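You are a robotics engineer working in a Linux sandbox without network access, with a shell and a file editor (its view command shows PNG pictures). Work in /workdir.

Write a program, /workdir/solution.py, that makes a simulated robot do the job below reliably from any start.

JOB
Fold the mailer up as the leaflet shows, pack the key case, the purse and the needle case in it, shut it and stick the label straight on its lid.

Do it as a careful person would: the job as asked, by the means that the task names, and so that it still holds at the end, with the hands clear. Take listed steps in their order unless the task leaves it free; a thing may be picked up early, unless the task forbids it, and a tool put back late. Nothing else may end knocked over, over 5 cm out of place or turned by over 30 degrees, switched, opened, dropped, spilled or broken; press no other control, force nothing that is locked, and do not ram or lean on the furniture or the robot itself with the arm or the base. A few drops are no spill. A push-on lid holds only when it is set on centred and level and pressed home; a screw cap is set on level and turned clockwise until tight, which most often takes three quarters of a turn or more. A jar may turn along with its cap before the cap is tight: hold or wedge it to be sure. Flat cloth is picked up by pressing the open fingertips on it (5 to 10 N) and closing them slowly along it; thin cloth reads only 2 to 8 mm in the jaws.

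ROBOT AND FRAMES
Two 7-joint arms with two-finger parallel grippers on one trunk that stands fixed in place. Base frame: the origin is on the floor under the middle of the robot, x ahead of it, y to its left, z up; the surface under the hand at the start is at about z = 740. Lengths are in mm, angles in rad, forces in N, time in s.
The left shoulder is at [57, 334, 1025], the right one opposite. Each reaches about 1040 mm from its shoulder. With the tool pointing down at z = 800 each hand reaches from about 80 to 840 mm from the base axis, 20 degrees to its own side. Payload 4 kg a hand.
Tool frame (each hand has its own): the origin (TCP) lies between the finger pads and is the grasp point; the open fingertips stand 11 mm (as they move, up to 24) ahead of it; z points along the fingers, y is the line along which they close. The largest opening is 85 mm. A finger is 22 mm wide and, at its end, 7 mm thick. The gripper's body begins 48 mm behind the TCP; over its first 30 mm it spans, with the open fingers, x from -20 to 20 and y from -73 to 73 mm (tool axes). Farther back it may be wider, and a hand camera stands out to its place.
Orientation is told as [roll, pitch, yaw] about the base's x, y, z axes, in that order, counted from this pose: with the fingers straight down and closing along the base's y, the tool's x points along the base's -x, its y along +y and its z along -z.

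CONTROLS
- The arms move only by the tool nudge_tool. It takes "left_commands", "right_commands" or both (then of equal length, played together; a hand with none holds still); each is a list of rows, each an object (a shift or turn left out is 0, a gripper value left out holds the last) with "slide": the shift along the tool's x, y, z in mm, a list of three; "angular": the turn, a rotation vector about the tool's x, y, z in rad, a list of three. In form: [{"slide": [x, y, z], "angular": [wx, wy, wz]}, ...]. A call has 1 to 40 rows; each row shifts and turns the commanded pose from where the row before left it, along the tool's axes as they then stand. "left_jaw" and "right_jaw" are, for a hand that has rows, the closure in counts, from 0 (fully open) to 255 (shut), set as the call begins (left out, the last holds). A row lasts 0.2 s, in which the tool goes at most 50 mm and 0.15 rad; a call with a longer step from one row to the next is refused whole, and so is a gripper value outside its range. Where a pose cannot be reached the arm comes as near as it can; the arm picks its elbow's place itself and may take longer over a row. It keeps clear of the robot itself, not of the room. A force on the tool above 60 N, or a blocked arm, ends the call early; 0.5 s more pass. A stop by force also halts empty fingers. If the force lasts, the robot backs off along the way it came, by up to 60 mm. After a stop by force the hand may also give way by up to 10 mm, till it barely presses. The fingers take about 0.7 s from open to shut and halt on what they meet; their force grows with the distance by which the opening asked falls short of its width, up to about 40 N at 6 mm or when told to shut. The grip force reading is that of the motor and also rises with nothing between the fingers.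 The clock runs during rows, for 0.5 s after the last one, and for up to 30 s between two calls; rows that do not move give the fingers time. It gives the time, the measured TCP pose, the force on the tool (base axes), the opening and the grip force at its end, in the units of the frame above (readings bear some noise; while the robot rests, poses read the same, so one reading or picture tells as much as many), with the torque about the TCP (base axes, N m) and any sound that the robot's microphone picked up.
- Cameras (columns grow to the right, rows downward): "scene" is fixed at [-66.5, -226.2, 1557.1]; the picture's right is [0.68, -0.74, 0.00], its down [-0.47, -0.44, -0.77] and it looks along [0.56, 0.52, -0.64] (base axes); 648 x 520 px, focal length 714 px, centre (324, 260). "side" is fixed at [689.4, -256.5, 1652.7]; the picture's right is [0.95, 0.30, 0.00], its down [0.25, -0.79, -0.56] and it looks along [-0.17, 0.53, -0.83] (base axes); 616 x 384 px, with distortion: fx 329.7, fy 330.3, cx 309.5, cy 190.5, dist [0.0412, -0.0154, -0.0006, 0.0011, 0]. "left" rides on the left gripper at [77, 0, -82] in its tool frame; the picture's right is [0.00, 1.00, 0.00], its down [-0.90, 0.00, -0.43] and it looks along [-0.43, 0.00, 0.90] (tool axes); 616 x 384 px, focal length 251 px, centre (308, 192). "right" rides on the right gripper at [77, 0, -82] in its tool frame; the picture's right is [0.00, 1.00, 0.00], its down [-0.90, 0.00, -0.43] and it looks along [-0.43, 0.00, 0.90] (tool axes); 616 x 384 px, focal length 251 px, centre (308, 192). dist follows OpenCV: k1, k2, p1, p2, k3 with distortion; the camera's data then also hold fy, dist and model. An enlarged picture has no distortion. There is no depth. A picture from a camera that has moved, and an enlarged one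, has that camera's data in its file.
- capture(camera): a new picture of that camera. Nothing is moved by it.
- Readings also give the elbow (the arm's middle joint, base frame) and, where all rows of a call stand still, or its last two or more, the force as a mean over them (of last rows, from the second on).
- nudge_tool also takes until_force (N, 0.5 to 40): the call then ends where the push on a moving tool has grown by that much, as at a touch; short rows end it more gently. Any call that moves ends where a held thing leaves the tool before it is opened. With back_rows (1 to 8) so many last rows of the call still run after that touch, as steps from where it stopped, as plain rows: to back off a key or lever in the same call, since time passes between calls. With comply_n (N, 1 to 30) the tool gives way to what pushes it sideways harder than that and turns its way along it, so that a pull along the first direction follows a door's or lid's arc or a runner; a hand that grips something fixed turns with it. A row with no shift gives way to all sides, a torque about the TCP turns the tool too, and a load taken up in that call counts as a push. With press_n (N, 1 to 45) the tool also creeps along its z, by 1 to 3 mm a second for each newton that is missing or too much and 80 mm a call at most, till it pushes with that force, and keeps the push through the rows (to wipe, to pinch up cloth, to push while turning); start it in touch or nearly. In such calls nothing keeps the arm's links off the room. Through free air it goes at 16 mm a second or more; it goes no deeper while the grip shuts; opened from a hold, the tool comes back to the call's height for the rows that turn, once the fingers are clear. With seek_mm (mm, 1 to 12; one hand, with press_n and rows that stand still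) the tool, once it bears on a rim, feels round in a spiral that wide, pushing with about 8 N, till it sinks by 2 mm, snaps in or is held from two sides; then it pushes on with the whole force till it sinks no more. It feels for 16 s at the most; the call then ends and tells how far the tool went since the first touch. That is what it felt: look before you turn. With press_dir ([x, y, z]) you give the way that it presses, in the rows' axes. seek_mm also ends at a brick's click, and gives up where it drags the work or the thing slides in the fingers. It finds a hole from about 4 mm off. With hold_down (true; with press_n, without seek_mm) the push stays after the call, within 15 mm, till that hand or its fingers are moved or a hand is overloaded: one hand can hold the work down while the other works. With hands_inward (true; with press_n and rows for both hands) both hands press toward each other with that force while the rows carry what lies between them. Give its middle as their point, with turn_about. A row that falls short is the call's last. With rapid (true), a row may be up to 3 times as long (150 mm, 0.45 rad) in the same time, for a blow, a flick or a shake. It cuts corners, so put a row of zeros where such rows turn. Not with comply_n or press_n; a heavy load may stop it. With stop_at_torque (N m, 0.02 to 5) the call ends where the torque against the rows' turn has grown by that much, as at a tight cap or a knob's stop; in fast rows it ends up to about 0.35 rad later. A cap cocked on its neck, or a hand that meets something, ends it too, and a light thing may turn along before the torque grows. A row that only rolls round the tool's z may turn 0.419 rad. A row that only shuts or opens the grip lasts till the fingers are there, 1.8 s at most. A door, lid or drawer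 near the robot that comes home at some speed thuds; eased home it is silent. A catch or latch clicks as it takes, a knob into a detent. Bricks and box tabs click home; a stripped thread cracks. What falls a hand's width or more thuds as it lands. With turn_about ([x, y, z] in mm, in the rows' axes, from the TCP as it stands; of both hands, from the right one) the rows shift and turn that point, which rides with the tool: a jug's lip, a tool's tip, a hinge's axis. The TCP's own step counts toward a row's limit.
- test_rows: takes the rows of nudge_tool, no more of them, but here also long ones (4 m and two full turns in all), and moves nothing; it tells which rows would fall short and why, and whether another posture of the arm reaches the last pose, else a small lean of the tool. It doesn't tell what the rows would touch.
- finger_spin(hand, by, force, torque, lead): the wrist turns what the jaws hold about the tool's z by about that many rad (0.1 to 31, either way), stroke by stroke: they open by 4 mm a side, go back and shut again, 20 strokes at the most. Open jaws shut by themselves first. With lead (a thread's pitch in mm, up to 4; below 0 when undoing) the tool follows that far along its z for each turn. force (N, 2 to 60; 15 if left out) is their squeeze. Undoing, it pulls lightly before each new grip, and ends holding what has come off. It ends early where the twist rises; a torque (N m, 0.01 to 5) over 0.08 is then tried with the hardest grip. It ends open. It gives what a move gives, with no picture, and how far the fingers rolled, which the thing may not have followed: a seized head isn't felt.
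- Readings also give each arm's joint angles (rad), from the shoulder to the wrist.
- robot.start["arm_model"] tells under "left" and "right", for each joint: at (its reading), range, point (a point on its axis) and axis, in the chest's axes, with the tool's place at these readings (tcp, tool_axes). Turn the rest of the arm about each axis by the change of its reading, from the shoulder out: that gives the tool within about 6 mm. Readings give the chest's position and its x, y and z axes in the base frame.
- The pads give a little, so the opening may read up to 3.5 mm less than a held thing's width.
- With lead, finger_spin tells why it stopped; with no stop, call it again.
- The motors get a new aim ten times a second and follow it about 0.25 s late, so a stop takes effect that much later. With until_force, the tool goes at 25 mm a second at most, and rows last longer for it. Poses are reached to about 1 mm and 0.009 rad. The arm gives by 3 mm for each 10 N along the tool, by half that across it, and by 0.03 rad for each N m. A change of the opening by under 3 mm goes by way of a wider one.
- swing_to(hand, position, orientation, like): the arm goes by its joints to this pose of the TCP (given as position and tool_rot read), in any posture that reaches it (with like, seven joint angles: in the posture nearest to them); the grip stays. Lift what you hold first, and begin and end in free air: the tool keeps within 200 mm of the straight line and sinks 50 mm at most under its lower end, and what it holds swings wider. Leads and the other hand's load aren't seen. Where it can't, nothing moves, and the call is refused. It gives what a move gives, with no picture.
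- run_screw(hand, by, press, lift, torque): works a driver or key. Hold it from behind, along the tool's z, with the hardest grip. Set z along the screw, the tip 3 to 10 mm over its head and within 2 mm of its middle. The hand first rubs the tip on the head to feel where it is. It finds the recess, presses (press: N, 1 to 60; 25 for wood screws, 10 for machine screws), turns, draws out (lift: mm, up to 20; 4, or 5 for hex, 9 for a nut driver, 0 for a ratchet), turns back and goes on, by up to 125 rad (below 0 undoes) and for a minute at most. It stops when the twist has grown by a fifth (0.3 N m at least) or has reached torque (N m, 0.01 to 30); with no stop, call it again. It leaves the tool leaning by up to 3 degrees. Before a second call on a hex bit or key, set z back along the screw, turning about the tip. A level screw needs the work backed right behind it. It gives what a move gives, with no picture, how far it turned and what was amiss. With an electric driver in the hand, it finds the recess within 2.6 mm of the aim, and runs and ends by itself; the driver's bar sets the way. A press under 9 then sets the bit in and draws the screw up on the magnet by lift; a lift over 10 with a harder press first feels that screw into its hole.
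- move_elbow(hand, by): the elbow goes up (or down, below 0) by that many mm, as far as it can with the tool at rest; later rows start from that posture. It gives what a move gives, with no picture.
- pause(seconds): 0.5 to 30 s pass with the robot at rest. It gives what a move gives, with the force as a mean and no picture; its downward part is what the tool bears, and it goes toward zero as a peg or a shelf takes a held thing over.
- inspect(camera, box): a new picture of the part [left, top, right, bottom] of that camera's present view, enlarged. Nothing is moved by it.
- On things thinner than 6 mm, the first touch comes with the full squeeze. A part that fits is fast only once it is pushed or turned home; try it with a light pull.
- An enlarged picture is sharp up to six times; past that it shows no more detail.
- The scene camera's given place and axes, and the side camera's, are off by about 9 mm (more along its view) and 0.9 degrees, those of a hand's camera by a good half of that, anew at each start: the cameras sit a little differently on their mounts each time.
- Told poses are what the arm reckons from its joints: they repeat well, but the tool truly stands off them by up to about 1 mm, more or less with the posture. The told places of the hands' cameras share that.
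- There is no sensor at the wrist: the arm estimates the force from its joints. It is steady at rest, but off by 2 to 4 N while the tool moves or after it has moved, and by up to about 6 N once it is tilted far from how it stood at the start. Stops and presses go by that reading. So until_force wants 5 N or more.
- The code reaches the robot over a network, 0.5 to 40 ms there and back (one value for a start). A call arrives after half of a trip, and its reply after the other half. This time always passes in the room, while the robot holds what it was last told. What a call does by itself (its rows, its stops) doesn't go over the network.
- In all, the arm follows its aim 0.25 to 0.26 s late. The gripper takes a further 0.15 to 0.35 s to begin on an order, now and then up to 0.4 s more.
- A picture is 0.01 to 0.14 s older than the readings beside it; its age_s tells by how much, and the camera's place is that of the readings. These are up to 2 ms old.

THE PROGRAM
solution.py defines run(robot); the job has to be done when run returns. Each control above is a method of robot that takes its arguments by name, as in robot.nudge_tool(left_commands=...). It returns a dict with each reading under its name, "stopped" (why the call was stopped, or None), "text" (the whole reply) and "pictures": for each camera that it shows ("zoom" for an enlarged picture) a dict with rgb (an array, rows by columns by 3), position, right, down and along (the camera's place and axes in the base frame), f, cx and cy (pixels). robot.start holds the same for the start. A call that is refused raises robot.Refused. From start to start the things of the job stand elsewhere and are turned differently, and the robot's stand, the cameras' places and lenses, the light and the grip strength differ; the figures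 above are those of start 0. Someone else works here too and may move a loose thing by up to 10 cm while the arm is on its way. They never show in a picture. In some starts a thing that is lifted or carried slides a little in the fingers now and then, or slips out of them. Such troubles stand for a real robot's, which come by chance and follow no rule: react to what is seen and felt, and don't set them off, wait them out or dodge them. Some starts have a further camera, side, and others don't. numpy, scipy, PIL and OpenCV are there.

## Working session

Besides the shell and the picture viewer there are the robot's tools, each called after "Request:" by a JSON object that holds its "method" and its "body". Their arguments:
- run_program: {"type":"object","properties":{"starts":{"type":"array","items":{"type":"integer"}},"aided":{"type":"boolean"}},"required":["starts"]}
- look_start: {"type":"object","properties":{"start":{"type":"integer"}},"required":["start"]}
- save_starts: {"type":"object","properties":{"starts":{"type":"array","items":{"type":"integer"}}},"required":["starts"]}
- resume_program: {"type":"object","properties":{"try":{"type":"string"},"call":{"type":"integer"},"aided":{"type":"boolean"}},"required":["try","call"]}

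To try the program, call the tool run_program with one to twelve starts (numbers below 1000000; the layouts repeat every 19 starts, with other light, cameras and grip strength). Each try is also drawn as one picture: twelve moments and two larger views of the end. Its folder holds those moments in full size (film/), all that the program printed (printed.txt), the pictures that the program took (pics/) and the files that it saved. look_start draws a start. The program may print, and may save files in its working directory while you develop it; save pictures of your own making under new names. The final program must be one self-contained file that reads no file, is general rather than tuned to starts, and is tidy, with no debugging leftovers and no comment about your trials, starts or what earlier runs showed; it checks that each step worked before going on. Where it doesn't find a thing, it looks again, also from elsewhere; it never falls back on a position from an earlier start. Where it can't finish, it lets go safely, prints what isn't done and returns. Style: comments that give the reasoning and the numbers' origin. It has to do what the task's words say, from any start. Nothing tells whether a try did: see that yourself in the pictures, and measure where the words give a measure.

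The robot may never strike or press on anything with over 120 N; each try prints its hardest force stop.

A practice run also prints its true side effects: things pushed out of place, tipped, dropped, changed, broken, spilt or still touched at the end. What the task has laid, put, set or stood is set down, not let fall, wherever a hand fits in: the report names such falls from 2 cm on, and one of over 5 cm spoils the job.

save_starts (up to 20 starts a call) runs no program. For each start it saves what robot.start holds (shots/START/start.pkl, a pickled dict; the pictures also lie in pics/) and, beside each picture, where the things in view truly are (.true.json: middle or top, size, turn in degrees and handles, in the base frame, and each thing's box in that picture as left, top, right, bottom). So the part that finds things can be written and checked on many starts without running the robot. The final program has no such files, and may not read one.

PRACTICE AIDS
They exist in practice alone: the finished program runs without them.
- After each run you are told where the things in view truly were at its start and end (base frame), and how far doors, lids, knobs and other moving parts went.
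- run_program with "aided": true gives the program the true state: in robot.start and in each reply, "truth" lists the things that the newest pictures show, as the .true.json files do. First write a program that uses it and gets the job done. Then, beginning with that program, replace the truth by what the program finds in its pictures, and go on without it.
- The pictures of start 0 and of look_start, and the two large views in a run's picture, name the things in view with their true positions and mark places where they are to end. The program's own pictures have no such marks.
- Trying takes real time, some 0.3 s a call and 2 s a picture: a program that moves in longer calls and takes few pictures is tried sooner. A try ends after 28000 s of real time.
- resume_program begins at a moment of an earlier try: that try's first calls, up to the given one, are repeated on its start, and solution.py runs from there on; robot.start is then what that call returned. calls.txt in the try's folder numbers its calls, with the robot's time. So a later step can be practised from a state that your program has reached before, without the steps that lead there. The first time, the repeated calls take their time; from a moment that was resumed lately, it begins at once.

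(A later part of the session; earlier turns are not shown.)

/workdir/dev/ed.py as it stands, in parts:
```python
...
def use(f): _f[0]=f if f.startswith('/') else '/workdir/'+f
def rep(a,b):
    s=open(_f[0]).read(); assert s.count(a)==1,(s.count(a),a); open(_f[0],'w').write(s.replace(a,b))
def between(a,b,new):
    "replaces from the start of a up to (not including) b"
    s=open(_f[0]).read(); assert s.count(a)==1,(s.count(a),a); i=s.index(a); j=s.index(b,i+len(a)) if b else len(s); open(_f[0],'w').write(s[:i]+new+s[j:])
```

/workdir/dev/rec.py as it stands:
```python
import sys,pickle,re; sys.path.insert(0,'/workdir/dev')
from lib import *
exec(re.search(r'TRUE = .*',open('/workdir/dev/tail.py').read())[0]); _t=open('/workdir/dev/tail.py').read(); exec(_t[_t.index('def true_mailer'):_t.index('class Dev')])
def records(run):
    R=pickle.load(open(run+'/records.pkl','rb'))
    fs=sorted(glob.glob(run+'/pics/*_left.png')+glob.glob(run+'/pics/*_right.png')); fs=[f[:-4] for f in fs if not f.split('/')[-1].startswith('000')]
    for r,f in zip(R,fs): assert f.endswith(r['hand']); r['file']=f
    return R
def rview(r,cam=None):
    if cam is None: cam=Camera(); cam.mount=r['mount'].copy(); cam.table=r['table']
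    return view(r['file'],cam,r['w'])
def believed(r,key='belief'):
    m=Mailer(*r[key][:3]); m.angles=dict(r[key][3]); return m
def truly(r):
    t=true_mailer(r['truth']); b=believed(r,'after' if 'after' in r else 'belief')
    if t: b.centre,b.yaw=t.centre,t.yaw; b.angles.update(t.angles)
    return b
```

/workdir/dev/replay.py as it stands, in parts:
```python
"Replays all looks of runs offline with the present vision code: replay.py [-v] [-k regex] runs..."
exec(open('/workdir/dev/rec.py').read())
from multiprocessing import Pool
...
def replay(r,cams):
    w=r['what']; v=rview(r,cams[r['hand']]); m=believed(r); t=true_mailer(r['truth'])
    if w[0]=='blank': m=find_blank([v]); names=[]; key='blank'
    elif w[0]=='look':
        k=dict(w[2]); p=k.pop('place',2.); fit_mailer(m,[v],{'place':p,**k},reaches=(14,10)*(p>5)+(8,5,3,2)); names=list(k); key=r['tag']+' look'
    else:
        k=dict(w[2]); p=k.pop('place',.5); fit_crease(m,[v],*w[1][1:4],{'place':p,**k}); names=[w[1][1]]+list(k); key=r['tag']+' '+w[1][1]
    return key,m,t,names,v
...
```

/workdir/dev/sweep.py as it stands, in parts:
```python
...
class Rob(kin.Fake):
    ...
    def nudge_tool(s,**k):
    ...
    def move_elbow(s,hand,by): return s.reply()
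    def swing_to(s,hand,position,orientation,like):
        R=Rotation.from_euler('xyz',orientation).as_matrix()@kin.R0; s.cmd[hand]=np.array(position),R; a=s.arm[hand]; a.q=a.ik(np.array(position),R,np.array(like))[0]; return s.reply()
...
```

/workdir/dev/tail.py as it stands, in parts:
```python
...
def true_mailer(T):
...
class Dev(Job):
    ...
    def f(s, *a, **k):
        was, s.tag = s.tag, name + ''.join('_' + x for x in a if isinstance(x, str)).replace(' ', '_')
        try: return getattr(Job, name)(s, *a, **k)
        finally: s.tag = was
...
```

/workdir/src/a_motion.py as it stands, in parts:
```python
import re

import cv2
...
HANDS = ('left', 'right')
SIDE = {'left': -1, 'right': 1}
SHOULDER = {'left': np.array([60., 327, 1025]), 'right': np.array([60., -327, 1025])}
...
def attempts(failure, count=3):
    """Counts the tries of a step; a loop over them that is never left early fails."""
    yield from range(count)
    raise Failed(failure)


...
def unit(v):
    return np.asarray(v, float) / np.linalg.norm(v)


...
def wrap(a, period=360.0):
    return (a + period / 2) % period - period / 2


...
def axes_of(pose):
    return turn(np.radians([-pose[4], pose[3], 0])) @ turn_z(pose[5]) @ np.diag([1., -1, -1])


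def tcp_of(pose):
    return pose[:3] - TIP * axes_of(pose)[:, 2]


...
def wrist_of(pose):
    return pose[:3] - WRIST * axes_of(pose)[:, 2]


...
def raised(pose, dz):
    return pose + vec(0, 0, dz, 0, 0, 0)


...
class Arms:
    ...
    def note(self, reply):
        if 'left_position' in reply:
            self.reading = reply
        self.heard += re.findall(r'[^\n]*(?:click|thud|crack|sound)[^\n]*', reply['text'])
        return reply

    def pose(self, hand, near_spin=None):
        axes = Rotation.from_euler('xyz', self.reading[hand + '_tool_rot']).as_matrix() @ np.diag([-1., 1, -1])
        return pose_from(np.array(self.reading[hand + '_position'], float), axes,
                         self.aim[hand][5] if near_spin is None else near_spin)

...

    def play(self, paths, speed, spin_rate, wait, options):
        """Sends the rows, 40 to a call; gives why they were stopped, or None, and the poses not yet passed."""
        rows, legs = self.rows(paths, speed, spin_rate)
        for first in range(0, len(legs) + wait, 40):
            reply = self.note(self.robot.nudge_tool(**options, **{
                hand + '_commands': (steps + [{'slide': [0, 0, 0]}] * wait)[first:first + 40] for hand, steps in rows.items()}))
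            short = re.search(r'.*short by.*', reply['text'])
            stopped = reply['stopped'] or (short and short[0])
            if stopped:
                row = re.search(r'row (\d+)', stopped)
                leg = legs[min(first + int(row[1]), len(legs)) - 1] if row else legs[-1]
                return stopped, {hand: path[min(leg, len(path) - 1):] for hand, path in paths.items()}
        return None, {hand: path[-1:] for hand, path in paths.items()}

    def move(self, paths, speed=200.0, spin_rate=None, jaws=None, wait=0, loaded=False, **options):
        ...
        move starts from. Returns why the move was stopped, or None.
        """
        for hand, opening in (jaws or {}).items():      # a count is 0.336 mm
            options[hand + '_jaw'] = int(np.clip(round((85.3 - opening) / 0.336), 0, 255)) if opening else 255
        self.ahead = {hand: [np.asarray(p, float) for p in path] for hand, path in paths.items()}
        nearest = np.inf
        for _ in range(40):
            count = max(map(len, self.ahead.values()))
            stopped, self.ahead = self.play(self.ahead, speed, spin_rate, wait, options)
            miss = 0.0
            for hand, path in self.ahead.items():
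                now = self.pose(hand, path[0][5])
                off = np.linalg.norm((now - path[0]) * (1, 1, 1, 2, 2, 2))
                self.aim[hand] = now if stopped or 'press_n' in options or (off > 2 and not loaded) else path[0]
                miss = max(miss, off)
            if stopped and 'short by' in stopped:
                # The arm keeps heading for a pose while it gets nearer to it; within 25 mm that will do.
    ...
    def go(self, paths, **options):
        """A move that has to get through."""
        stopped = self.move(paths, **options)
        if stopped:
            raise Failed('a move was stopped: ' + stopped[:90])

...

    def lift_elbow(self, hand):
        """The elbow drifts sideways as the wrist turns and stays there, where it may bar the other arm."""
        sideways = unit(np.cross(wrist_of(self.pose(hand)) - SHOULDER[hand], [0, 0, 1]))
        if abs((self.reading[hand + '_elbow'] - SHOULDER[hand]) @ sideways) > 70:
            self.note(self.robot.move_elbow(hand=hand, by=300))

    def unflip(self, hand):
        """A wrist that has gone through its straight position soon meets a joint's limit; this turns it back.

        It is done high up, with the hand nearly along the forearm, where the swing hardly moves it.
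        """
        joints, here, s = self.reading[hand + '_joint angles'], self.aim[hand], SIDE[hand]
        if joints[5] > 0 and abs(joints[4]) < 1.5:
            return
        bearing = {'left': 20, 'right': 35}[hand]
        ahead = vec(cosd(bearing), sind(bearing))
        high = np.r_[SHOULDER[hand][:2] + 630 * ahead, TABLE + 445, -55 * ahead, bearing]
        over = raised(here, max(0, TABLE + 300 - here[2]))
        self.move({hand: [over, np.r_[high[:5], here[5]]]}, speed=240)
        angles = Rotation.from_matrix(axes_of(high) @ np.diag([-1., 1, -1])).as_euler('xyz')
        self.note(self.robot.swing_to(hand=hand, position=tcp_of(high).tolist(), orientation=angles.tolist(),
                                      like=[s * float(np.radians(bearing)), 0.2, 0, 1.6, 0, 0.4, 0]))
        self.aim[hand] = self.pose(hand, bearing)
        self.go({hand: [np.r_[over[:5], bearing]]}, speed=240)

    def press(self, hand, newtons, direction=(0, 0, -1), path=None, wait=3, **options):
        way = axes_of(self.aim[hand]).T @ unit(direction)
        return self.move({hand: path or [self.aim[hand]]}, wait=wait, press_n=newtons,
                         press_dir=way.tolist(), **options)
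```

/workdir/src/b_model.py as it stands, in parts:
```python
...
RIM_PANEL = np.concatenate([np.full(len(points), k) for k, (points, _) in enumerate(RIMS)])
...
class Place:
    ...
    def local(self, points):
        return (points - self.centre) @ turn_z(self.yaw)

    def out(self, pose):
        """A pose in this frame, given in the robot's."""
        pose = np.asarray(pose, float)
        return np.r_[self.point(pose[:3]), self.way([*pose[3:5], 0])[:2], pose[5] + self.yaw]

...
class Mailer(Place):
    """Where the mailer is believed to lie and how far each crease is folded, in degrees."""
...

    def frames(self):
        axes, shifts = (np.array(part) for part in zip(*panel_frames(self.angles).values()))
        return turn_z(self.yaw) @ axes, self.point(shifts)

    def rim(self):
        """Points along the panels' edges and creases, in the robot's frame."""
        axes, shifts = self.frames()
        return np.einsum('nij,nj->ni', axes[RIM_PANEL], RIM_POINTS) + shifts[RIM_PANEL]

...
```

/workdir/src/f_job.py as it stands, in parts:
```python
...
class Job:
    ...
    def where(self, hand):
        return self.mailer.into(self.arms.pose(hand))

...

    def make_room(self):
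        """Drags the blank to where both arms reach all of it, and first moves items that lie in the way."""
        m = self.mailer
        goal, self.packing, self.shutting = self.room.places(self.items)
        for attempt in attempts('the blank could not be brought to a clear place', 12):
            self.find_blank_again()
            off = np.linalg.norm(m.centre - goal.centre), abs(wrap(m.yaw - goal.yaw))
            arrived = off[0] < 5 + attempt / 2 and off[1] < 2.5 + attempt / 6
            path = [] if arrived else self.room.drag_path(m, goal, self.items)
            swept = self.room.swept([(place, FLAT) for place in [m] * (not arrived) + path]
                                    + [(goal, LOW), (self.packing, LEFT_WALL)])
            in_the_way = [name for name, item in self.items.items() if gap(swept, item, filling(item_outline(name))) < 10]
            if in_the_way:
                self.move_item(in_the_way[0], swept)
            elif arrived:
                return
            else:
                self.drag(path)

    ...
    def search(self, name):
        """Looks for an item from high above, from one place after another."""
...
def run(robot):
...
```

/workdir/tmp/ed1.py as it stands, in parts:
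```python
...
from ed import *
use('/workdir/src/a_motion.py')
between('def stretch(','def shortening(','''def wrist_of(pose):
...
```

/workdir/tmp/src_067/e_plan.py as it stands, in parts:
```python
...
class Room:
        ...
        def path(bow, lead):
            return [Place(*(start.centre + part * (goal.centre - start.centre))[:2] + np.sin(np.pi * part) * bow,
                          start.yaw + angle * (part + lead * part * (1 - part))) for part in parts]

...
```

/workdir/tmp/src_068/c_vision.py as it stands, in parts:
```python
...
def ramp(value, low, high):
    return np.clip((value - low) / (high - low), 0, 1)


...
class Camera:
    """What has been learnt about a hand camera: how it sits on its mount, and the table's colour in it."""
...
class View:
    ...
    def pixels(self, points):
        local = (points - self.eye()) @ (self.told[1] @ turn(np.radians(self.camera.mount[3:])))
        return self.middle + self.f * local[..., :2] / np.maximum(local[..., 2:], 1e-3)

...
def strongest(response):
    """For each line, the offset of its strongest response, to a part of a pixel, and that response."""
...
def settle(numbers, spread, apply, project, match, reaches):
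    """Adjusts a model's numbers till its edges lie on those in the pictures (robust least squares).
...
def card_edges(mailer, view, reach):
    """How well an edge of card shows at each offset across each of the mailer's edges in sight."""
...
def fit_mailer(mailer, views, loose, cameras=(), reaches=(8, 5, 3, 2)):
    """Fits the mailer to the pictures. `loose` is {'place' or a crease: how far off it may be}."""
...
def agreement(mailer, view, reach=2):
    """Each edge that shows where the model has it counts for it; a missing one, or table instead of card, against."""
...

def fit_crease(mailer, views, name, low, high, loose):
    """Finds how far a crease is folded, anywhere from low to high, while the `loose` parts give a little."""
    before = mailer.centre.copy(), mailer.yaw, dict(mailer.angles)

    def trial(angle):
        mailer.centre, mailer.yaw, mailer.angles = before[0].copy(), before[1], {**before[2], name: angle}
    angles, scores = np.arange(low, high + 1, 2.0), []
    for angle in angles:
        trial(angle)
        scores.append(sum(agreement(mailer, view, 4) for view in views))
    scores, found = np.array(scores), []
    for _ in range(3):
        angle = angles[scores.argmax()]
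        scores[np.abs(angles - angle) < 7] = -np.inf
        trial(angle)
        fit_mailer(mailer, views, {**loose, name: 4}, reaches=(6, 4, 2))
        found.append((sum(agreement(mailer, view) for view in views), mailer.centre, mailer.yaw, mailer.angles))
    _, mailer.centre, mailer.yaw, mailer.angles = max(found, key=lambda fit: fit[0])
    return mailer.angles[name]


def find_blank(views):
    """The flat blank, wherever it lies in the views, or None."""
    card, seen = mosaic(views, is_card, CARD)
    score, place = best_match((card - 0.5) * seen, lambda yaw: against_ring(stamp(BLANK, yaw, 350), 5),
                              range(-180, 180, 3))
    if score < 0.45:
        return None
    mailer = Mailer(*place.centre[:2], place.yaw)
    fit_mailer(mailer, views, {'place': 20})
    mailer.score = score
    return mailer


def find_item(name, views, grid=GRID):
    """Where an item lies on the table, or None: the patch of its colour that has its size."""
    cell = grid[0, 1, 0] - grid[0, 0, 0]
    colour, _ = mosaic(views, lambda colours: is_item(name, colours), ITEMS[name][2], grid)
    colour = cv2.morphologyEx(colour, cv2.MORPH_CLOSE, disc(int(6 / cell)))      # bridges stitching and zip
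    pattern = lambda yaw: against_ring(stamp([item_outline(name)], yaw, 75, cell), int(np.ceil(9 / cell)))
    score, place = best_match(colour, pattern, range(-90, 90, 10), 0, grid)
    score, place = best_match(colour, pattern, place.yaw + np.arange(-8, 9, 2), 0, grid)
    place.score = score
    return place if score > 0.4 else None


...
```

View /workdir/tmp/m.png

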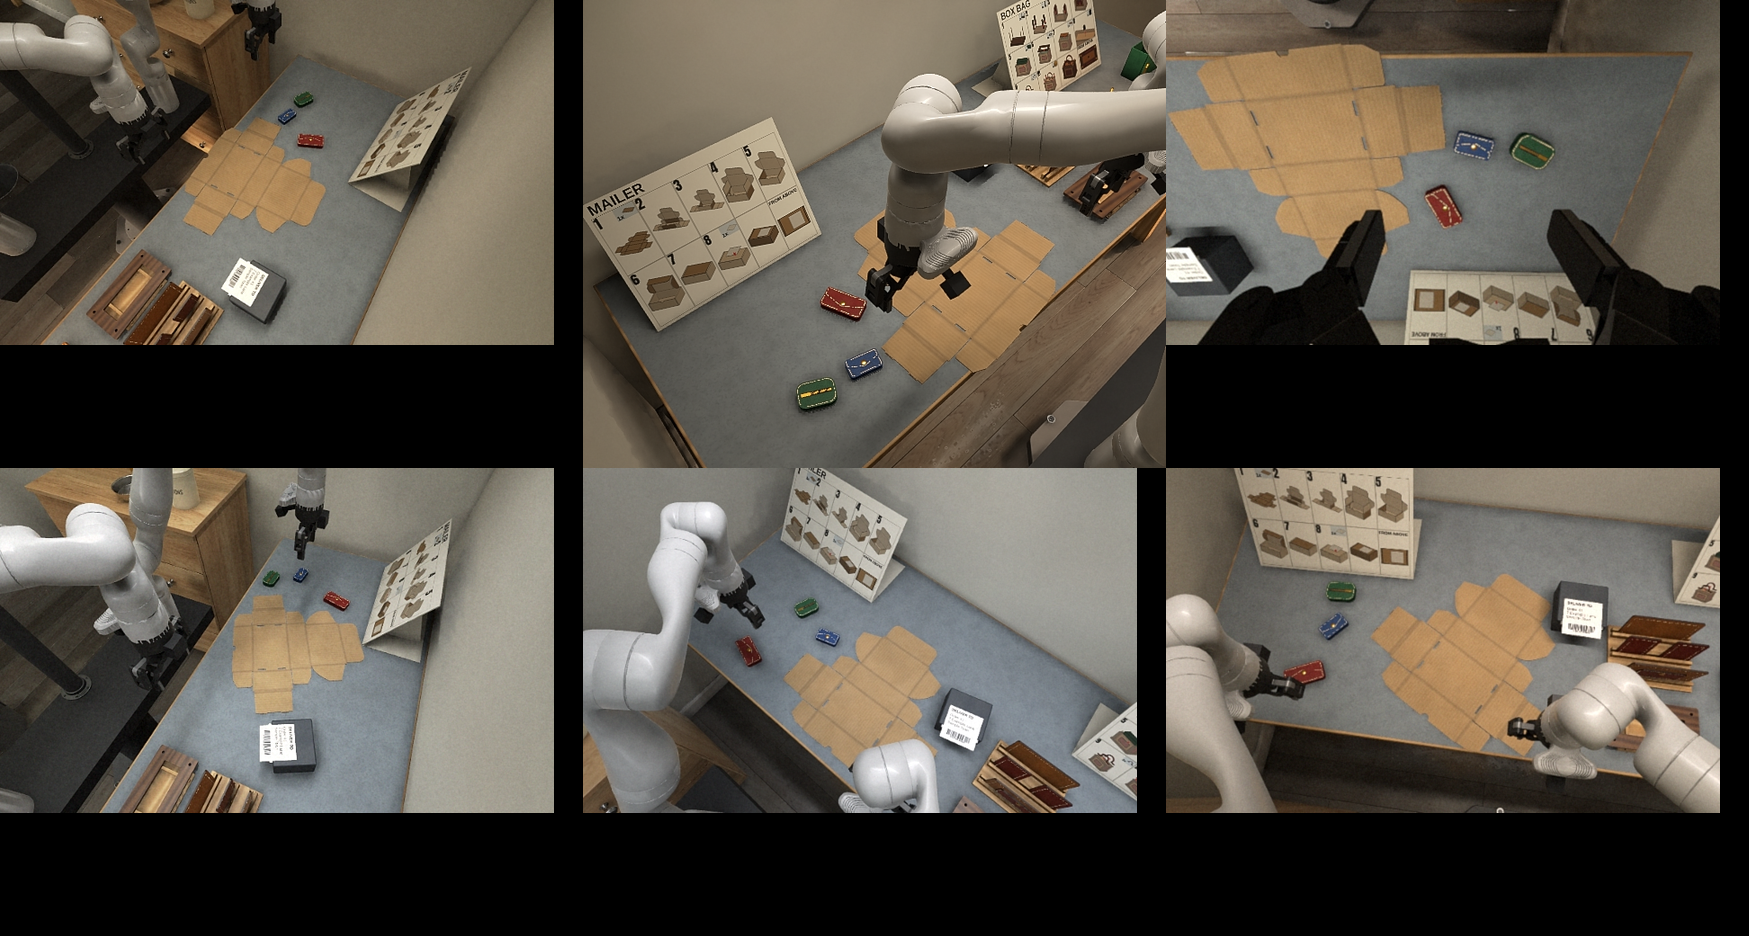

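```bash
cd /workdir; cp -r src tmp/src_069; cat dev/ed.py
cat > tmp/e1.py <<'E'
import sys; sys.path.insert(0,'/workdir/dev')
from ed import *
use('/workdir/src/a_motion.py')
between('    def play(self','            short = re.search(r\'.*short by','''    def play(self, paths, speed, spin_rate, wait, free, options):
        """Sends the rows, 40 to a call; gives why they were stopped, or None, and the poses not yet passed.

        The elbow drifts by nearly half of what the hand turns, and furniture stands beside it,
        so a free move is cut after each 50 degrees to set it right.
        """
        rows, legs = self.rows(paths, speed, spin_rate)
        turned = np.cumsum([max(np.linalg.norm(row['angular']) for row in pair) for pair in zip(*rows.values())])
        pieces = int(np.degrees(turned[-1]) / 50) + 1 if free else 1
        cuts = sorted({*range(0, len(legs) + wait, 40), len(legs) + wait,
                       *np.searchsorted(turned, turned[-1] * np.arange(1, pieces) / pieces).tolist()})
        for first, last in zip(cuts, cuts[1:]):
            for hand in paths if free and first else ():
                self.lift_elbow(hand, inward=200)
            reply = self.note(self.robot.nudge_tool(**options, **{
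                hand + '_commands': (steps + [{'slide': [0, 0, 0]}] * wait)[first:last] for hand, steps in rows.items()}))
''')
rep("self.play(self.ahead, speed, spin_rate, wait, options)","self.play(self.ahead, speed, spin_rate, wait, not loaded, options)")
between('    def lift_elbow','    def unflip','''    def lift_elbow(self, hand, inward=70):
        """The elbow drifts sideways as the wrist turns and stays there, where it may bar the other arm."""
        outward = SIDE[hand] * unit(np.cross(wrist_of(self.pose(hand)) - SHOULDER[hand], [0, 0, 1]))
        if not -inward < (self.reading[hand + '_elbow'] - SHOULDER[hand]) @ outward < 70:
            self.note(self.robot.move_elbow(hand=hand, by=300))

''')
between("        angles = Rotation.from_matrix(axes_of(high)","    def press(",'''        for attempt in attempts(f'the {hand} wrist could not be turned back', 6):      # the search for a way may fail
            spin = bearing + (0, 30, -30)[attempt % 3]
            goal = np.r_[raised(high, 15 * attempt)[:5], spin]
            angles = Rotation.from_matrix(axes_of(goal) @ np.diag([-1., 1, -1])).as_euler('xyz')
            with contextlib.suppress(self.robot.Refused):
                self.note(self.robot.swing_to(hand=hand, position=tcp_of(goal).tolist(), orientation=angles.tolist(),
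                                              like=[s * float(np.radians(bearing)), 0.2, 0, 1.6, 0, 0.4, 0]))
                break
        self.aim[hand] = self.pose(hand, spin)
        self.go({hand: [np.r_[over[:5], spin]]}, speed=240)

''')
rep("import re\n","import contextlib\nimport itertools\nimport re\n")
E
python tmp/e1.py; sed -n '/def play/,/def move/p' src/a_motion.py; cat dev/replay.py
```

```text
"usage: from ed import *; use(file); rep(a,b)"
_f=[None]
def use(f): _f[0]=f if f.startswith('/') else '/workdir/'+f
def rep(a,b):
    s=open(_f[0]).read(); assert s.count(a)==1,(s.count(a),a); open(_f[0],'w').write(s.replace(a,b))
def between(a,b,new):
    "replaces from the start of a up to (not including) b"
    s=open(_f[0]).read(); assert s.count(a)==1,(s.count(a),a); i=s.index(a); j=s.index(b,i+len(a)) if b else len(s); open(_f[0],'w').write(s[:i]+new+s[j:])
    def play(self, paths, speed, spin_rate, wait, free, options):
        """Sends the rows, 40 to a call; gives why they were stopped, or None, and the poses not yet passed.

        The elbow drifts by nearly half of what the hand turns, and furniture stands beside it,
        so a free move is cut after each 50 degrees to set it right.
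        """
        rows, legs = self.rows(paths, speed, spin_rate)
        turned = np.cumsum([max(np.linalg.norm(row['angular']) for row in pair) for pair in zip(*rows.values())])
        pieces = int(np.degrees(turned[-1]) / 50) + 1 if free else 1
        cuts = sorted({*range(0, len(legs) + wait, 40), len(legs) + wait,
                       *np.searchsorted(turned, turned[-1] * np.arange(1, pieces) / pieces).tolist()})
        for first, last in zip(cuts, cuts[1:]):
            for hand in paths if free and first else ():
                self.lift_elbow(hand, inward=200)
            reply = self.note(self.robot.nudge_tool(**options, **{
                hand + '_commands': (steps + [{'slide': [0, 0, 0]}] * wait)[first:last] for hand, steps in rows.items()}))
            short = re.search(r'.*short by.*', reply['text'])
            stopped = reply['stopped'] or (short and short[0])
            if stopped:
                row = re.search(r'row (\d+)', stopped)
                leg = legs[min(first + int(row[1]), len(legs)) - 1] if row else legs[-1]
                return stopped, {hand: path[min(leg, len(path) - 1):] for hand, path in paths.items()}
        return None, {hand: path[-1:] for hand, path in paths.items()}

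    def move(self, paths, speed=200.0, spin_rate=None, jaws=None, wait=0, loaded=False, **options):
"Replays all looks of runs offline with the present vision code: replay.py [-v] [-k regex] runs..."
exec(open('/workdir/dev/rec.py').read())
from multiprocessing import Pool
cv2.setNumThreads(1)
A=sys.argv[1:]; V='-v' in A; K=A[A.index('-k')+1] if '-k' in A else ''
def calibrated(R):
    cams={h:Camera() for h in HANDS}; vs=[rview(r,cams[r['hand']]) for r in R[:4]]
    m=find_blank(vs); fit_mailer(m,vs,{'place':20},list(cams.values())); return cams,m
def replay(r,cams):
    w=r['what']; v=rview(r,cams[r['hand']]); m=believed(r); t=true_mailer(r['truth'])
    if w[0]=='blank': m=find_blank([v]); names=[]; key='blank'
    elif w[0]=='look':
        k=dict(w[2]); p=k.pop('place',2.); fit_mailer(m,[v],{'place':p,**k},reaches=(14,10)*(p>5)+(8,5,3,2)); names=list(k); key=r['tag']+' look'
    else:
        k=dict(w[2]); p=k.pop('place',.5); fit_crease(m,[v],*w[1][1:4],{'place':p,**k}); names=[w[1][1]]+list(k); key=r['tag']+' '+w[1][1]
    return key,m,t,names,v
def one(run):
    R=records(run); cams,m=calibrated(R); out=[]
    for r in R[4:]:
        if 'what' not in r or not re.search(K,r['tag']+' '+str(r['what'][:2])): continue
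        key,m,t,names,v=replay(r,cams)
        if t is None or m is None: continue
        out.append((key,run[5:].replace('_start','/'),r['n'],t.local(m.centre)[:2],wrap(m.yaw-t.yaw),{n:(m.angles[n],t.angles[n]) for n in names if n in t.angles}))
    return out
if __name__=='__main__':
    with Pool(2) as p: O=sum(p.map(one,[a for a in A if a.startswith('runs/')]),[])
    G={}
    for o in O: G.setdefault(o[0],[]).append(o)
    for k,L in G.items():
        d=np.array([np.r_[o[3],o[4]] for o in L]); names=dict.fromkeys(n for o in L for n in o[5])
        E={n:np.array([o[5][n][0]-o[5][n][1] for o in L if n in o[5]]) for n in names}
        print('%-34s n%-3d mean %s sd %s max %s'%(k,len(L),d.mean(0),d.std(0),np.abs(d).max(0)),*['%s %.0f..%.0f'%(''.join(w[0] for w in n.split()) if ' ' in n else n,e.min(),e.max()) for n,e in E.items()])
        for o in L:
            if V and (np.hypot(*o[3])>3.5 or any(abs(a-b)>7 for a,b in o[5].values())): print('      ',o[1],'#%d'%o[2],o[3],*['%.0f(%.0f)'%ab for ab in o[5].values()])
```

```bash
cd /workdir; cat > tmp/e2.py <<'E'
import sys; sys.path.insert(0,'/workdir/dev')
from ed import *
use('/workdir/src/c_vision.py')
between('def fit_crease','def find_blank','''def fit_best(mailer, views, starts, loose):
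    """Fits the mailer from the first of the `starts`, mailers like it, and from the three others that agree best."""
    scores = np.array([np.inf] + [sum(agreement(start, view, 4) for view in views) for start in starts[1:]])
    rims, found = np.array([start.rim()[::10] for start in starts]), []
    for _ in range(4):
        k = scores.argmax()
        scores[np.linalg.norm(rims - rims[k], axis=2).max(1) < 8] = -np.inf      # these would end in the same fit
        fit = starts[k].changed()
        fit_mailer(fit, views, loose, reaches=(8, 5, 3, 2))
        found.append((sum(agreement(fit, view) for view in views), fit))
    vars(mailer).update(vars(max(found, key=lambda pair: pair[0])[1]))


def fit_crease(mailer, views, name, low, high, loose):
    """Finds how far a crease is folded, anywhere from low to high, while the `loose` parts give a little."""
    fit_best(mailer, views, [mailer] + [mailer.changed(**{name: angle}) for angle in np.arange(low, high + 1, 2.0)],
             {**loose, name: 4})
    return mailer.angles[name]


def fit_shifted(mailer, views, loose):
    """Finds the mailer where it may have slid by 21 mm and turned by 12 degrees."""
    steps = sorted(range(-3, 4), key=abs)
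    fit_best(mailer, views, [mailer.changed(7 * x, 7 * y, 4 * yaw) for x, y, yaw in itertools.product(steps, repeat=3)], loose)


''')
rep("    mailer.score = score\n","")
rep("    place.score = score\n","")
use('/workdir/src/b_model.py')
rep('''    def frames(self):
''','''    def changed(self, x=0, y=0, yaw=0, **angles):
        other = Mailer(self.centre[0] + x, self.centre[1] + y, self.yaw + yaw)
        other.angles = {**self.angles, **angles}
        return other

    def frames(self):
''')
E
python tmp/e2.py; cat > tmp/v1.py <<'E'
exec(open('/workdir/dev/rec.py').read())
from multiprocessing import Pool
cv2.setNumThreads(1)
def one(run):
    R=records(run); out=[]; rng=np.random.default_rng(1)
    for r in R[4:]:
        if 'what' not in r or r['what'][0]=='blank' or r['tag'] not in sys.argv[1].split(','): continue
        t=true_mailer(r['truth'])
        if t is None: continue
        v=rview(r); m=truly(r); m=m.changed(*rng.uniform(-18,18,2),rng.uniform(-10,10)); t0=time.time()
        fit_shifted(m,[v],{'place':5,'lid':3,'back':2,'flap':3}); 
        out.append('%s #%d %s %s %.1f q%.2f %.1fs'%(run[5:],r['n'],r['tag'],t.local(m.centre)[:2],wrap(m.yaw-t.yaw),agreement(m,v)/card_edges(m,v,2)[4].all(1).sum(),time.time()-t0))
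    return out
with Pool(2) as p: print('\n'.join(sum(p.map(one,[f[:-12] for f in sorted(glob.glob('runs/069*/records.pkl'))]),[])))
E
python tmp/v1.py wings,shut,side_walls
```

```text
069_start39 #253 side_walls [2.1 0.1] 0.4 q0.40 1.3s
069_start39 #375 wings [ 1.  -1.2] 0.4 q0.39 1.3s
069_start39 #387 shut [ 1.2 -0.6] 0.3 q0.39 1.3s
069_start39 #394 shut [0.9 0.1] 0.0 q0.36 1.2s
069_start39 #407 shut [1.2 1.3] -0.1 q0.18 1.2s
069_start42 #237 side_walls [1.5 0.5] -0.2 q0.40 1.3s
069_start42 #357 wings [1.5 0.3] -0.2 q0.40 1.3s
069_start42 #369 shut [1.6 1. ] -0.0 q0.37 1.2s
069_start42 #381 shut [2.3 0.6] -0.6 q0.36 1.2s
069_start42 #393 shut [1.7 0.4] -0.4 q0.36 1.2s
069_start44 #233 side_walls [0.6 0.1] 0.1 q0.41 1.3s
069_start47 #218 side_walls [ 1.  -1.1] -0.6 q0.42 1.3s
069_start47 #353 wings [ 2.  -1.8] 1.0 q0.43 1.3s
069_start47 #365 shut [ 2.3 -1.3] 0.6 q0.40 1.2s
069_start47 #372 shut [ 2.4 -1.1] 0.3 q0.36 1.2s
069_start47 #385 shut [-0.4 -1. ] 0.3 q0.21 1.2s
069_start50 #217 side_walls [ 0.4 -1. ] -0.1 q0.38 1.3s
069_start50 #344 wings [0.8 0. ] 0.2 q0.38 1.2s
069_start50 #356 shut [ 0.6 -0.7] -0.2 q0.36 1.2s
069_start50 #363 shut [1.4 1.5] 0.4 q0.36 1.2s
069_start50 #376 shut [-0.2  2.3] -0.2 q0.15 1.2s
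069_start53 #240 side_walls [-0.7 -0.5] -0.1 q0.43 1.3s
069_start53 #363 wings [-0.1 -5. ] 0.1 q0.44 1.3s
069_start53 #375 shut [-0.3 -4.1] 0.7 q0.41 1.3s
069_start53 #382 shut [-0.5 -2. ] -0.2 q0.43 1.2s
069_start53 #398 shut [-1.7  1.3] -0.4 q0.48 1.2s
069_start60 #229 side_walls [ 3.5 -2.3] -0.0 q0.39 1.3s
069_start60 #363 wings [3.5 0.3] 0.5 q0.37 1.2s
```

```bash
cd /workdir; python - <<'E'
import sys; sys.path.insert(0,'/workdir/dev')
from ed import *
use('dev/replay.py')
rep("fit_mailer(m,[v],{'place':p,**k},reaches=(14,10)*(p>5)+(8,5,3,2))","fit_shifted(m,[v],{'place':p,**k})")
rep("p=k.pop('place',.5); fit_crease","p=k.pop('place',.5); p>=2 and fit_shifted(m,[v],{'place':p}); fit_crease")
E
time python dev/replay.py -v runs/068* runs/069* | cut -c1-200
```

```text
blank                              n60  mean [ 0.6 -0.   0.1] sd [1.4 1.1 0.2] max [3.7 2.9 0.6]
       068/38 #14 [ 3.6 -0.1]
       068/38 #23 [ 3.7 -0.6]
front_wall look                    n16  mean [ 0.8  0.5 -0.1] sd [1.9 0.9 0.2] max [3.6 2.1 0.6]
       068/38 #56 [ 3.6 -0.6]
       068/40 #29 [3.  1.8]
front_wall front                   n33  mean [ 0.8  0.6 -0. ] sd [1.6 1.  0.2] max [3.5 2.3 0.4] front -4..4 lfe -3..-0 rfe -2..0
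       068/38 #63 [ 3.5 -1.5] 10(10)
       068/40 #36 [3.3 1.7] 9(9)
raise_lid look                     n16  mean [1.2 2.3 0.1] sd [1.8 0.9 0.3] max [3.7 4.1 0.6]
       068/38 #78 [3.7 1. ]
       068/40 #51 [2.9 3.3]
       068/52 #100 [1.6 4.1]
       068/55 #50 [2.  3.1]
       069/42 #85 [1.5 3.4]
       069/44 #83 [-2.3  2.9]
raise_lid flap                     n16  mean [0.4 1.5 0. ] sd [1.7 1.6 0.3] max [3.3 4.7 0.9] flap -5..24
       069/42 #93 [0.5 4.7] 17(15)
       069/44 #91 [-3.3  0.4] 40(16)
       069/53 #93 [-2.1  3.3] 16(16)
       069/56 #79 [2.8 2.4] 16(16)
raise_lid back                     n16  mean [15.9 -4.4 -6.2] sd [12.1  8.9  5. ] max [25.9 22.6 11.8] back -11..2 lid -8..4 flap -9..5
       068/26 #132 [20.4  1.3] 52(54) 2(1) 10(10)
       068/38 #106 [-21.7  -0.9] 52(54) 4(1) 11(10)
       068/40 #79 [ -6.1 -20.8] 44(54) 2(1) 12(9)
       068/41 #129 [23.4 -2.1] 52(53) 2(1) 9(10)
       068/43 #104 [16.4  1.9] 44(54) 2(1) 10(10)
       068/48 #103 [18.2  2.1] 51(49) 2(11) 10(5)
       068/52 #129 [20.1  2.6] 49(53) 2(1) 10(10)
       068/55 #78 [ 25.9 -10.3] 48(54) 2(1) 10(11)
       069/39 #130 [22.7  0.9] 44(54) 2(1) 10(10)
       069/42 #113 [20.2  1.9] 50(54) 2(1) 10(10)
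       069/44 #111 [14.   0.3] 51(54) 4(1) 2(11)
       069/47 #96 [ 12.8 -22.5] 44(53) 2(1) 11(10)
       069/50 #97 [21.2  0.9] 44(54) 2(1) 10(10)
       069/53 #112 [18.9 -0.5] 53(53) -0(1) 11(10)
       069/56 #99 [ 23.4 -22.6] 45(54) 2(1) 14(10)
       069/60 #114 [24.1 -3.3] 50(54) 2(1) 10(11)
back_wall back                     n16  mean [  0.2 -20.1  -0.1] sd [2.8 6.2 4.2] max [ 6.6 29.6  8.4] back -33..-0 lid -2..7 flap -2..2
       068/26 #145 [ -4.4 -16.6] 83(85) 3(1) 10(10)
       068/38 #119 [  1.1 -18.1] 80(84) 3(1) 10(10)
       068/40 #92 [  5.4 -20.3] 79(85) 2(1) 11(9)
       068/41 #142 [  2.1 -21.9] 76(85) 4(1) 10(10)
       068/43 #118 [  1.1 -19.4] 74(85) 3(1) 10(10)
       068/52 #143 [ -0.1 -15.7] 80(84) 2(1) 11(10)
       068/55 #91 [  1.3 -22.3] 74(85) 6(1) 10(11)
       069/39 #143 [  2.6 -19.5] 76(85) 4(1) 9(10)
       069/42 #126 [  1.1 -18.7] 73(84) 8(1) 10(10)
       069/44 #124 [  2.1 -20.4] 73(84) 2(1) 10(11)
       069/47 #109 [  1.7 -28.3] 53(85) 1(1) 10(10)
       069/50 #110 [  0.7 -22.7] 74(85) 6(1) 10(10)
       069/53 #127 [ -6.6 -26.9] 76(84) -1(1) 11(10)
       069/56 #112 [ -0.5 -20.2] 3(1) 11(10)
       069/60 #127 [ -2.5 -29.6] 80(86) 2(1) 10(11)
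ear_left_back left back ear        n15  mean [ 1.6 -0.6 -0.2] sd [3.9 1.8 1.8] max [15.6  5.8  6.9] lbe -12..-0 back -2..4
       068/48 #136 [15.6 -5.8] 83(92) 88(84)
       069/56 #129 [-0.8 -0.4] 75(87) 79(80)
       069/60 #143 [ 1.6 -0.7] 78(87) 80(81)
ear_left_front left front ear      n15  mean [0.9 0.4 0.1] sd [1.7 1.1 0.3] max [5.1 3.3 0.7] lfe -26..34 front -1..5
       068/38 #142 [0.2 3.3] 60(86) 80(81)
       068/40 #115 [-1.4  0. ] 64(88) 77(78)
       068/48 #142 [-1.4 -0.1] 75(88) 80(79)
       068/52 #168 [1.5 1.2] 71(88) 81(81)
       069/42 #149 [1.5 0.9] 96(88) 83(80)
       069/44 #147 [-0.5  1. ] 75(87) 81(80)
       069/47 #132 [2.9 0.4] 75(88) 81(79)
       069/50 #133 [-0.4 -0.3] 120(86) 82(79)
       069/53 #151 [ 5.1 -1.7] 73(88) 80(79)
       069/56 #135 [-1.2 -0.1] 63(87) 82(80)
       069/60 #149 [2.1 0.4] 71(88) 82(79)
ear_right_back right back ear      n15  mean [-0.2 -0.4 -0.2] sd [1.1 0.8 0.3] max [2.5 2.2 0.9] rbe -6..8 back -2..0
       069/42 #166 [-0.2 -0.2] 96(88) 78(78)
ear_right_front right front ear    n15  mean [-0.  -0.2 -0.1] sd [1.  0.5 0.2] max [2.5 1.1 0.3] rfe -17..6 front -1..1
       068/38 #165 [-0.1  0.1] 78(88) 81(80)
       069/44 #171 [0.7 0.2] 78(87) 80(80)
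       069/60 #172 [ 0.9 -0.8] 72(89) 79(79)
side_wall_right look               n14  mean [-1.1  1.  -0.2] sd [1.9 1.3 0.2] max [4.8 3.3 0.5]
       069/42 #187 [4.8 3.3]
       069/50 #169 [-2.8  2.9]
side_wall_right right inner        n14  mean [-1.   0.4 -0.1] sd [1.6 1.3 0.1] max [3.7 2.3 0.4] ri -6..3
       069/42 #195 [3.7 1.5] 14(14)
       069/50 #177 [-2.9  2.3] 13(15)
side_wall_right right outer        n14  mean [-1.1  0.7 -0.1] sd [1.6 1.2 0.2] max [3.8 3.1 0.5] ri 2..18
       068/26 #220 [-0.2 -0.8] 26(16)
       068/48 #193 [-3.1  1.8] 24(17)
       068/52 #220 [-1.8  0.5] 33(15)
       069/39 #219 [-2.1  0.7] 31(17)
       069/42 #202 [3.8 1.7] 29(16)
       069/44 #200 [-1.3  1.9] 28(16)
       069/47 #185 [-2.1 -1.1] 25(15)
       069/50 #184 [-2.9  1.3] 31(17)
       069/53 #204 [-1.9  1.5] 34(16)
       069/60 #198 [-1.4  1.5] 32(16)
side_walls look                    n14  mean [1.7 0.5 0. ] sd [1.4 0.9 0.4] max [3.9 2.3 1. ]
       068/38 #227 [ 3.9 -0.4]
       068/40 #200 [3.6 0.9]
       069/60 #229 [ 3.5 -1. ]
side_wall_left look                n14  mean [1.3 1.  0.2] sd [1.6 1.6 0.4] max [4.3 3.7 0.9]
       068/38 #234 [ 4.3 -2.3]
       068/40 #207 [3.5 2.3]
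       068/52 #260 [0.8 3.7]
side_wall_left left inner          n14  mean [1.2 0.6 0. ] sd [1.1 1.4 0.2] max [3.  3.4 0.4] li -7..3
       068/40 #215 [2.6 2.5] 16(14)
       068/48 #241 [1.2 0.3] 8(16)
side_wall_left left outer          n14  mean [1.1 0.3 0. ] sd [1.2 1.3 0.2] max [3.3 3.3 0.3] li -1..12
       069/39 #275 [ 0.8 -0.2] 26(14)
       069/42 #259 [1.5 1.9] 24(15)
       069/47 #239 [ 1.1 -0.7] 25(16)
       069/50 #239 [-0.1  0. ] 23(15)
       069/53 #261 [-1.4  0.3] 26(15)
       069/60 #251 [ 3.3 -1.7] 16(16)
pack_all look                      n55  mean [-0.6  0.1  0.1] sd [11.8  1.6  0.4] max [77.4  3.4  0.8] lid -0..3 back -3..0
       068/38 #273 [3.5 0.7] 1(0)
       068/38 #290 [ 3.5 -0.3] 85(85)
       068/38 #308 [ 3.8 -0. ] 85(85)
       068/38 #326 [ 3.9 -0.2] 85(85)
       068/40 #249 [3.9 2.4] 2(0)
       068/40 #266 [4.5 2. ] 85(86)
       068/40 #283 [4.6 2.1] 86(86)
       068/40 #305 [4.3 1.9] 85(86)
       068/48 #292 [-77.4  -0.4]
       068/48 #310 [-37.5  -0.8]
       068/52 #299 [1.7 3.2] 2(0)
       068/52 #317 [1.6 3.4] 85(86)
       068/52 #335 [1.8 3.3] 85(86)
       068/52 #353 [2.1 3.2] 85(86)
wings lid                          n12  mean [ 2.1 -0.1  0.1] sd [1.2 2.1 0.5] max [4.1 5.  1. ] lid -2..2
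       068/38 #350 [4.1 1.3] 27(29)
       068/40 #329 [3.5 0.9] 33(34)
       068/52 #377 [2.7 3.2] 28(30)
       069/53 #363 [-0.2 -5. ] 36(34)
shut look                          n17  mean [ 2.3  0.7 -0.3] sd [1.2 1.7 0.4] max [4.6 4.  0.9] lid -36..0 flap -5..14 back -8..2
       068/38 #363 [4.1 1.6] 38(40) 32(33)
       068/38 #378 [4.6 1.3] 38(40) 37(38)
       068/40 #342 [3.1 1.2] 35(36) 44(30)
       068/40 #357 [3.5 1.5] 38(39) 38(39)
       068/40 #372 [3.4 1.2] 39(40)
       068/52 #390 [2.5 2.9] 30(32) 54(54)
       068/52 #399 [2.9 3. ] 88(87) 29(31)
       069/39 #394 [ 1.1 -0.2] 84(85) 39(70)
       069/47 #372 [ 2.5 -1.1] 83(91) 41(61)
       069/50 #363 [ 1.1 -0.8] 85(87) 33(70)
       069/53 #382 [-0.6 -4. ] 37(40)
shut flap                          n19  mean [ 1.6  0.1 -0.1] sd [0.8 1.7 0.3] max [3.2 5.7 0.7] flap -8..49 lid -3..1
       069/42 #393 [ 1.6 -0.9] 61(12)
       069/47 #365 [ 2.2 -1.4] 52(60)
       069/53 #375 [-0.5 -5.7] 83(72)
shut lid                           n5   mean [ 0.7 -4.6 -0.8] sd [5.5 7.1 6.9] max [10.  16.8 12.9] lid -15..14
       068/52 #413 [10.   1.5] 76(91)
       069/50 #376 [ 0.5 -8.1] 90(76)
       069/53 #398 [ -7.2 -16.8] 79(91)
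real	2m57.853s
user	5m49.651s
sys	0m0.732s
```

```bash
cd /workdir; python - <<'E'
import sys; sys.path.insert(0,'/workdir/dev')
from ed import *
use('dev/replay.py')
rep("p>=2 and fit_shifted(m,[v],{'place':p}); ","")
E
cat > tmp/c1.py <<'E'
exec(open('/workdir/dev/rec.py').read())
from multiprocessing import Pool
cv2.setNumThreads(1)
def ideal(R,hand):
    rs=[r for r in R if r['hand']==hand and true_mailer(r['truth']) is not None and r['tag'] in('survey','make_room','front_wall','side_walls','side_wall_left','side_wall_right','pack_all','wings') and ('what' in r or r['tag']=='survey')]
    cam=Camera(); cam.mount=rs[-1]['mount'].copy(); cam.table=rs[-1]['table']
    for r in rs:
        if r['belief'] is None: r['belief']=(0,0,0,Mailer(0,0,0).angles)
    vs=[rview(r,cam) for r in rs]; ms=[truly(r) for r in rs]
    def apply(n): cam.mount=n.copy()
    def match(reach):
        parts=[]
        for k,(m,v) in enumerate(zip(ms,vs)):
            index,normal,response,_,_,on=card_edges(m,v,reach+1); miss,st=strongest(response)
            parts.append((index+k*len(RIM_PANEL),normal,miss,ramp(st,.25,.6)*np.where(on,.3,1)))
        return [np.concatenate(p) for p in zip(*parts)]
    rims=[m.rim() for m in ms]
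    settle(cam.mount,[5,5,8,1,1,1],apply,lambda:np.vstack([v.pixels(r) for r,v in zip(rims,vs)]),match,(6,4,3,2))
    E=[]
    for r,v,m in zip(rs,vs,ms):
        f=m.changed(); fit_mailer(f,[v],{'place':4}); E.append(m.local(f.centre)[:2])
    return cam.mount,rs[-1]['mount'],np.array(E)
def one(run):
    R=records(run); s=run[5:]
    for h in HANDS:
        a,b,E=ideal(R,h); s+='\n  %s ideal %s %s  used-ideal %s %s  rms %s max %s'%(h[0],a[:3],np.round(a[3:],2).tolist(),(b-a)[:3],np.round((b-a)[3:],2).tolist(),np.sqrt((E**2).mean(0)),np.abs(E).max(0))
    return s
if __name__=='__main__':
  with Pool(2) as p: print('\n'.join(p.map(one,[f[:-12] for f in sorted(glob.glob('runs/06[89]*/records.pkl'))])))
E
python tmp/c1.py
```

```text
068_start26
  l ideal [-3.1 -1.9 -3. ] [-0.49, 0.12, 0.12]  used-ideal [ 0.6  0.2 -1.1] [0.07, -0.03, -0.02]  rms [0.5 0.8] max [1.1 2.1]
  r ideal [ -0.3  -0.1 -16.4] [0.51, -0.69, 0.32]  used-ideal [-1.5 -2.4  2.5] [-0.28, 0.16, -0.11]  rms [0.7 0.2] max [1.4 0.4]
068_start38
  l ideal [-4.3 -6.4 -5.2] [-0.59, 0.34, 0.48]  used-ideal [4.8 1.4 1. ] [0.16, -0.22, -0.2]  rms [0.9 0.7] max [2.7 2. ]
  r ideal [-2.4 -0.5  4.6] [0.14, -0.0, 0.25]  used-ideal [-1.1  0.1  1. ] [-0.09, 0.13, 0.07]  rms [0.3 0.4] max [0.5 0.7]
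068_start40
  l ideal [ 3.1  4.4 -7.8] [-0.04, -0.02, 0.16]  used-ideal [ 4.3 -2.7 -0.2] [-0.26, -0.24, -0.02]  rms [1.3 0.8] max [4.4 1.3]
  r ideal [-3.2  4.9  2.3] [0.03, 0.32, -0.08]  used-ideal [-0.6 -1.5 -0.9] [-0.11, 0.03, 0.21]  rms [1.2 0.5] max [2.5 0.6]
068_start41
  l ideal [-4.4 -2.4 -5.6] [-0.3, 0.21, -0.78]  used-ideal [2.9 0.9 0.4] [0.02, -0.26, -0.02]  rms [0.6 0.8] max [1.5 1.6]
  r ideal [-0.5  1.1  1.2] [-0.4, -0.29, 0.83]  used-ideal [-1.4  0.1  0.1] [-0.03, 0.18, -0.05]  rms [0.6 0.4] max [0.9 0.7]
068_start43
  l ideal [-0.6 -4.9  0. ] [-0.09, 0.24, 0.33]  used-ideal [-2.2  0.2 -0.9] [0.13, 0.18, -0.09]  rms [0.3 0.6] max [0.5 1.2]
  r ideal [-3.1  1.8  6.4] [-0.49, 0.21, 0.08]  used-ideal [ 3.1 -1.8 -6.4] [0.49, -0.21, -0.08]  rms [0.3 0.3] max [0.4 0.4]
068_start48
  l ideal [-0.3 -2.8 -6.3] [-0.16, 0.64, -0.17]  used-ideal [-0.1  0.5 -2.8] [0.15, -0.16, -0.21]  rms [1.1 0.7] max [3.8 1.4]
  r ideal [-2.8  0.8 -7.7] [0.48, 0.49, 0.41]  used-ideal [-2.1 -2.  -0.4] [-0.26, 0.15, -0.06]  rms [0.6 0.6] max [1.  0.8]
068_start52
  l ideal [-3.3  4.6 -4.6] [0.66, -0.18, 0.52]  used-ideal [ 2.7 -3.1  0.4] [-0.24, -0.16, -0.12]  rms [0.7 1.1] max [1.3 1.7]
  r ideal [ 2.2  4.4 -1.7] [-0.14, 0.44, 0.03]  used-ideal [-1.9 -1.5  0.4] [-0.16, 0.13, -0.02]  rms [0.5 0.4] max [0.7 0.8]
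068_start55
  l ideal [ 3.7  1.8 -4.7] [0.35, -0.02, 0.34]  used-ideal [ 3.3 -2.7  0.8] [-0.28, -0.21, -0.03]  rms [0.9 0.5] max [2.4 0.8]
  r ideal [-2.4 -1.6  4.3] [0.19, 0.01, 0.11]  used-ideal [-0.3 -0.1  1.1] [-0.04, 0.02, 0.13]  rms [0.3 0.2] max [0.6 0.4]
069_start39
  l ideal [-0.3 -2.5  0.2] [0.42, 0.22, 0.5]  used-ideal [ 2.2 -2.2  2.1] [-0.35, -0.11, -0.13]  rms [0.9 1. ] max [2.1 3.1]
  r ideal [-1.1  1.6 -0.2] [-0.06, 0.03, -0.07]  used-ideal [-3.2  0.   0.2] [0.01, 0.22, 0.1]  rms [1.1 0.4] max [2.  0.7]
069_start42
  l ideal [-2.8  5.4  9.8] [-0.4, -0.29, 0.62]  used-ideal [ 1.2 -2.1 -1.4] [-0.09, -0.06, -0.06]  rms [1.3 0.9] max [4.1 3.2]
  r ideal [1.9 4.8 4. ] [-0.17, 0.57, 0.17]  used-ideal [ 3.4 -3.6  3.1] [-0.41, -0.26, 0.14]  rms [1.1 0.6] max [1.6 0.8]
069_start44
  l ideal [ 4.3 -3.2  8. ] [0.4, 0.11, -0.3]  used-ideal [ 0.2 -0.7 -2.3] [0.01, -0.09, -0.03]  rms [0.7 0.7] max [2.3 1.6]
  r ideal [-0.3 -1.9 -2.2] [0.41, 0.37, -0.01]  used-ideal [-1.4 -2.3  0.6] [-0.3, 0.12, -0.01]  rms [1.1 0.6] max [2.5 1.1]
069_start47
  l ideal [ -6.7   0.2 -10.8] [-0.13, -0.58, -0.03]  used-ideal [ 1.7 -1.   0.2] [-0.13, -0.04, -0.08]  rms [1.6 1.1] max [5.1 3.5]
  r ideal [ 3.7 -3.   0.7] [-0.45, -0.32, -0.33]  used-ideal [-4.2  2.5  1.6] [0.22, 0.29, 0.18]  rms [0.7 0.4] max [1.5 0.6]
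069_start50
  l ideal [-3.3 -2.4  0.8] [-0.28, -0.0, 0.03]  used-ideal [ 0.5 -0.3 -0.9] [0.02, -0.05, -0.05]  rms [0.5 0.7] max [1.6 1.5]
  r ideal [ 3.5  3.  -3.1] [-0.08, -0.26, -0.27]  used-ideal [-3.3 -3.2 -0.8] [-0.29, 0.18, -0.06]  rms [1.1 0.6] max [2.  0.8]
069_start53
  l ideal [ 0.2  0.3 -2.2] [0.43, 0.7, -0.3]  used-ideal [-2.1 -1.5  1.4] [-0.17, 0.12, 0.13]  rms [0.7 1.2] max [2.1 4. ]
  r ideal [-0.1 -2.7  0.8] [-0.21, -0.16, -0.61]  used-ideal [-0.8  0.4 -2.3] [0.12, 0.07, -0.13]  rms [0.2 0.2] max [0.5 0.4]
069_start56
  l ideal [-4.2  0.1 -9.1] [-0.14, -0.61, 0.42]  used-ideal [ 1.1 -1.4  2.1] [-0.2, -0.07, -0.09]  rms [0.4 0.5] max [0.9 0.8]
  r ideal [-5.5 -3.1  8.6] [-0.06, -0.23, 0.17]  used-ideal [ 5.5  3.1 -8.6] [0.06, 0.23, -0.17]  rms [1.4 0.6] max [1.8 0.7]
069_start60
  l ideal [ 1.8  0.3 -5.6] [-0.57, 0.11, 0.0]  used-ideal [4.2 0.3 1.2] [0.02, -0.29, -0.09]  rms [1.1 1. ] max [2.9 2.4]
  r ideal [3.2 1.2 8.2] [-0.19, -0.29, -0.11]  used-ideal [-3.5 -0.3  1.3] [0.07, 0.22, 0.28]  rms [0.3 0.4] max [0.3 0.6]
```

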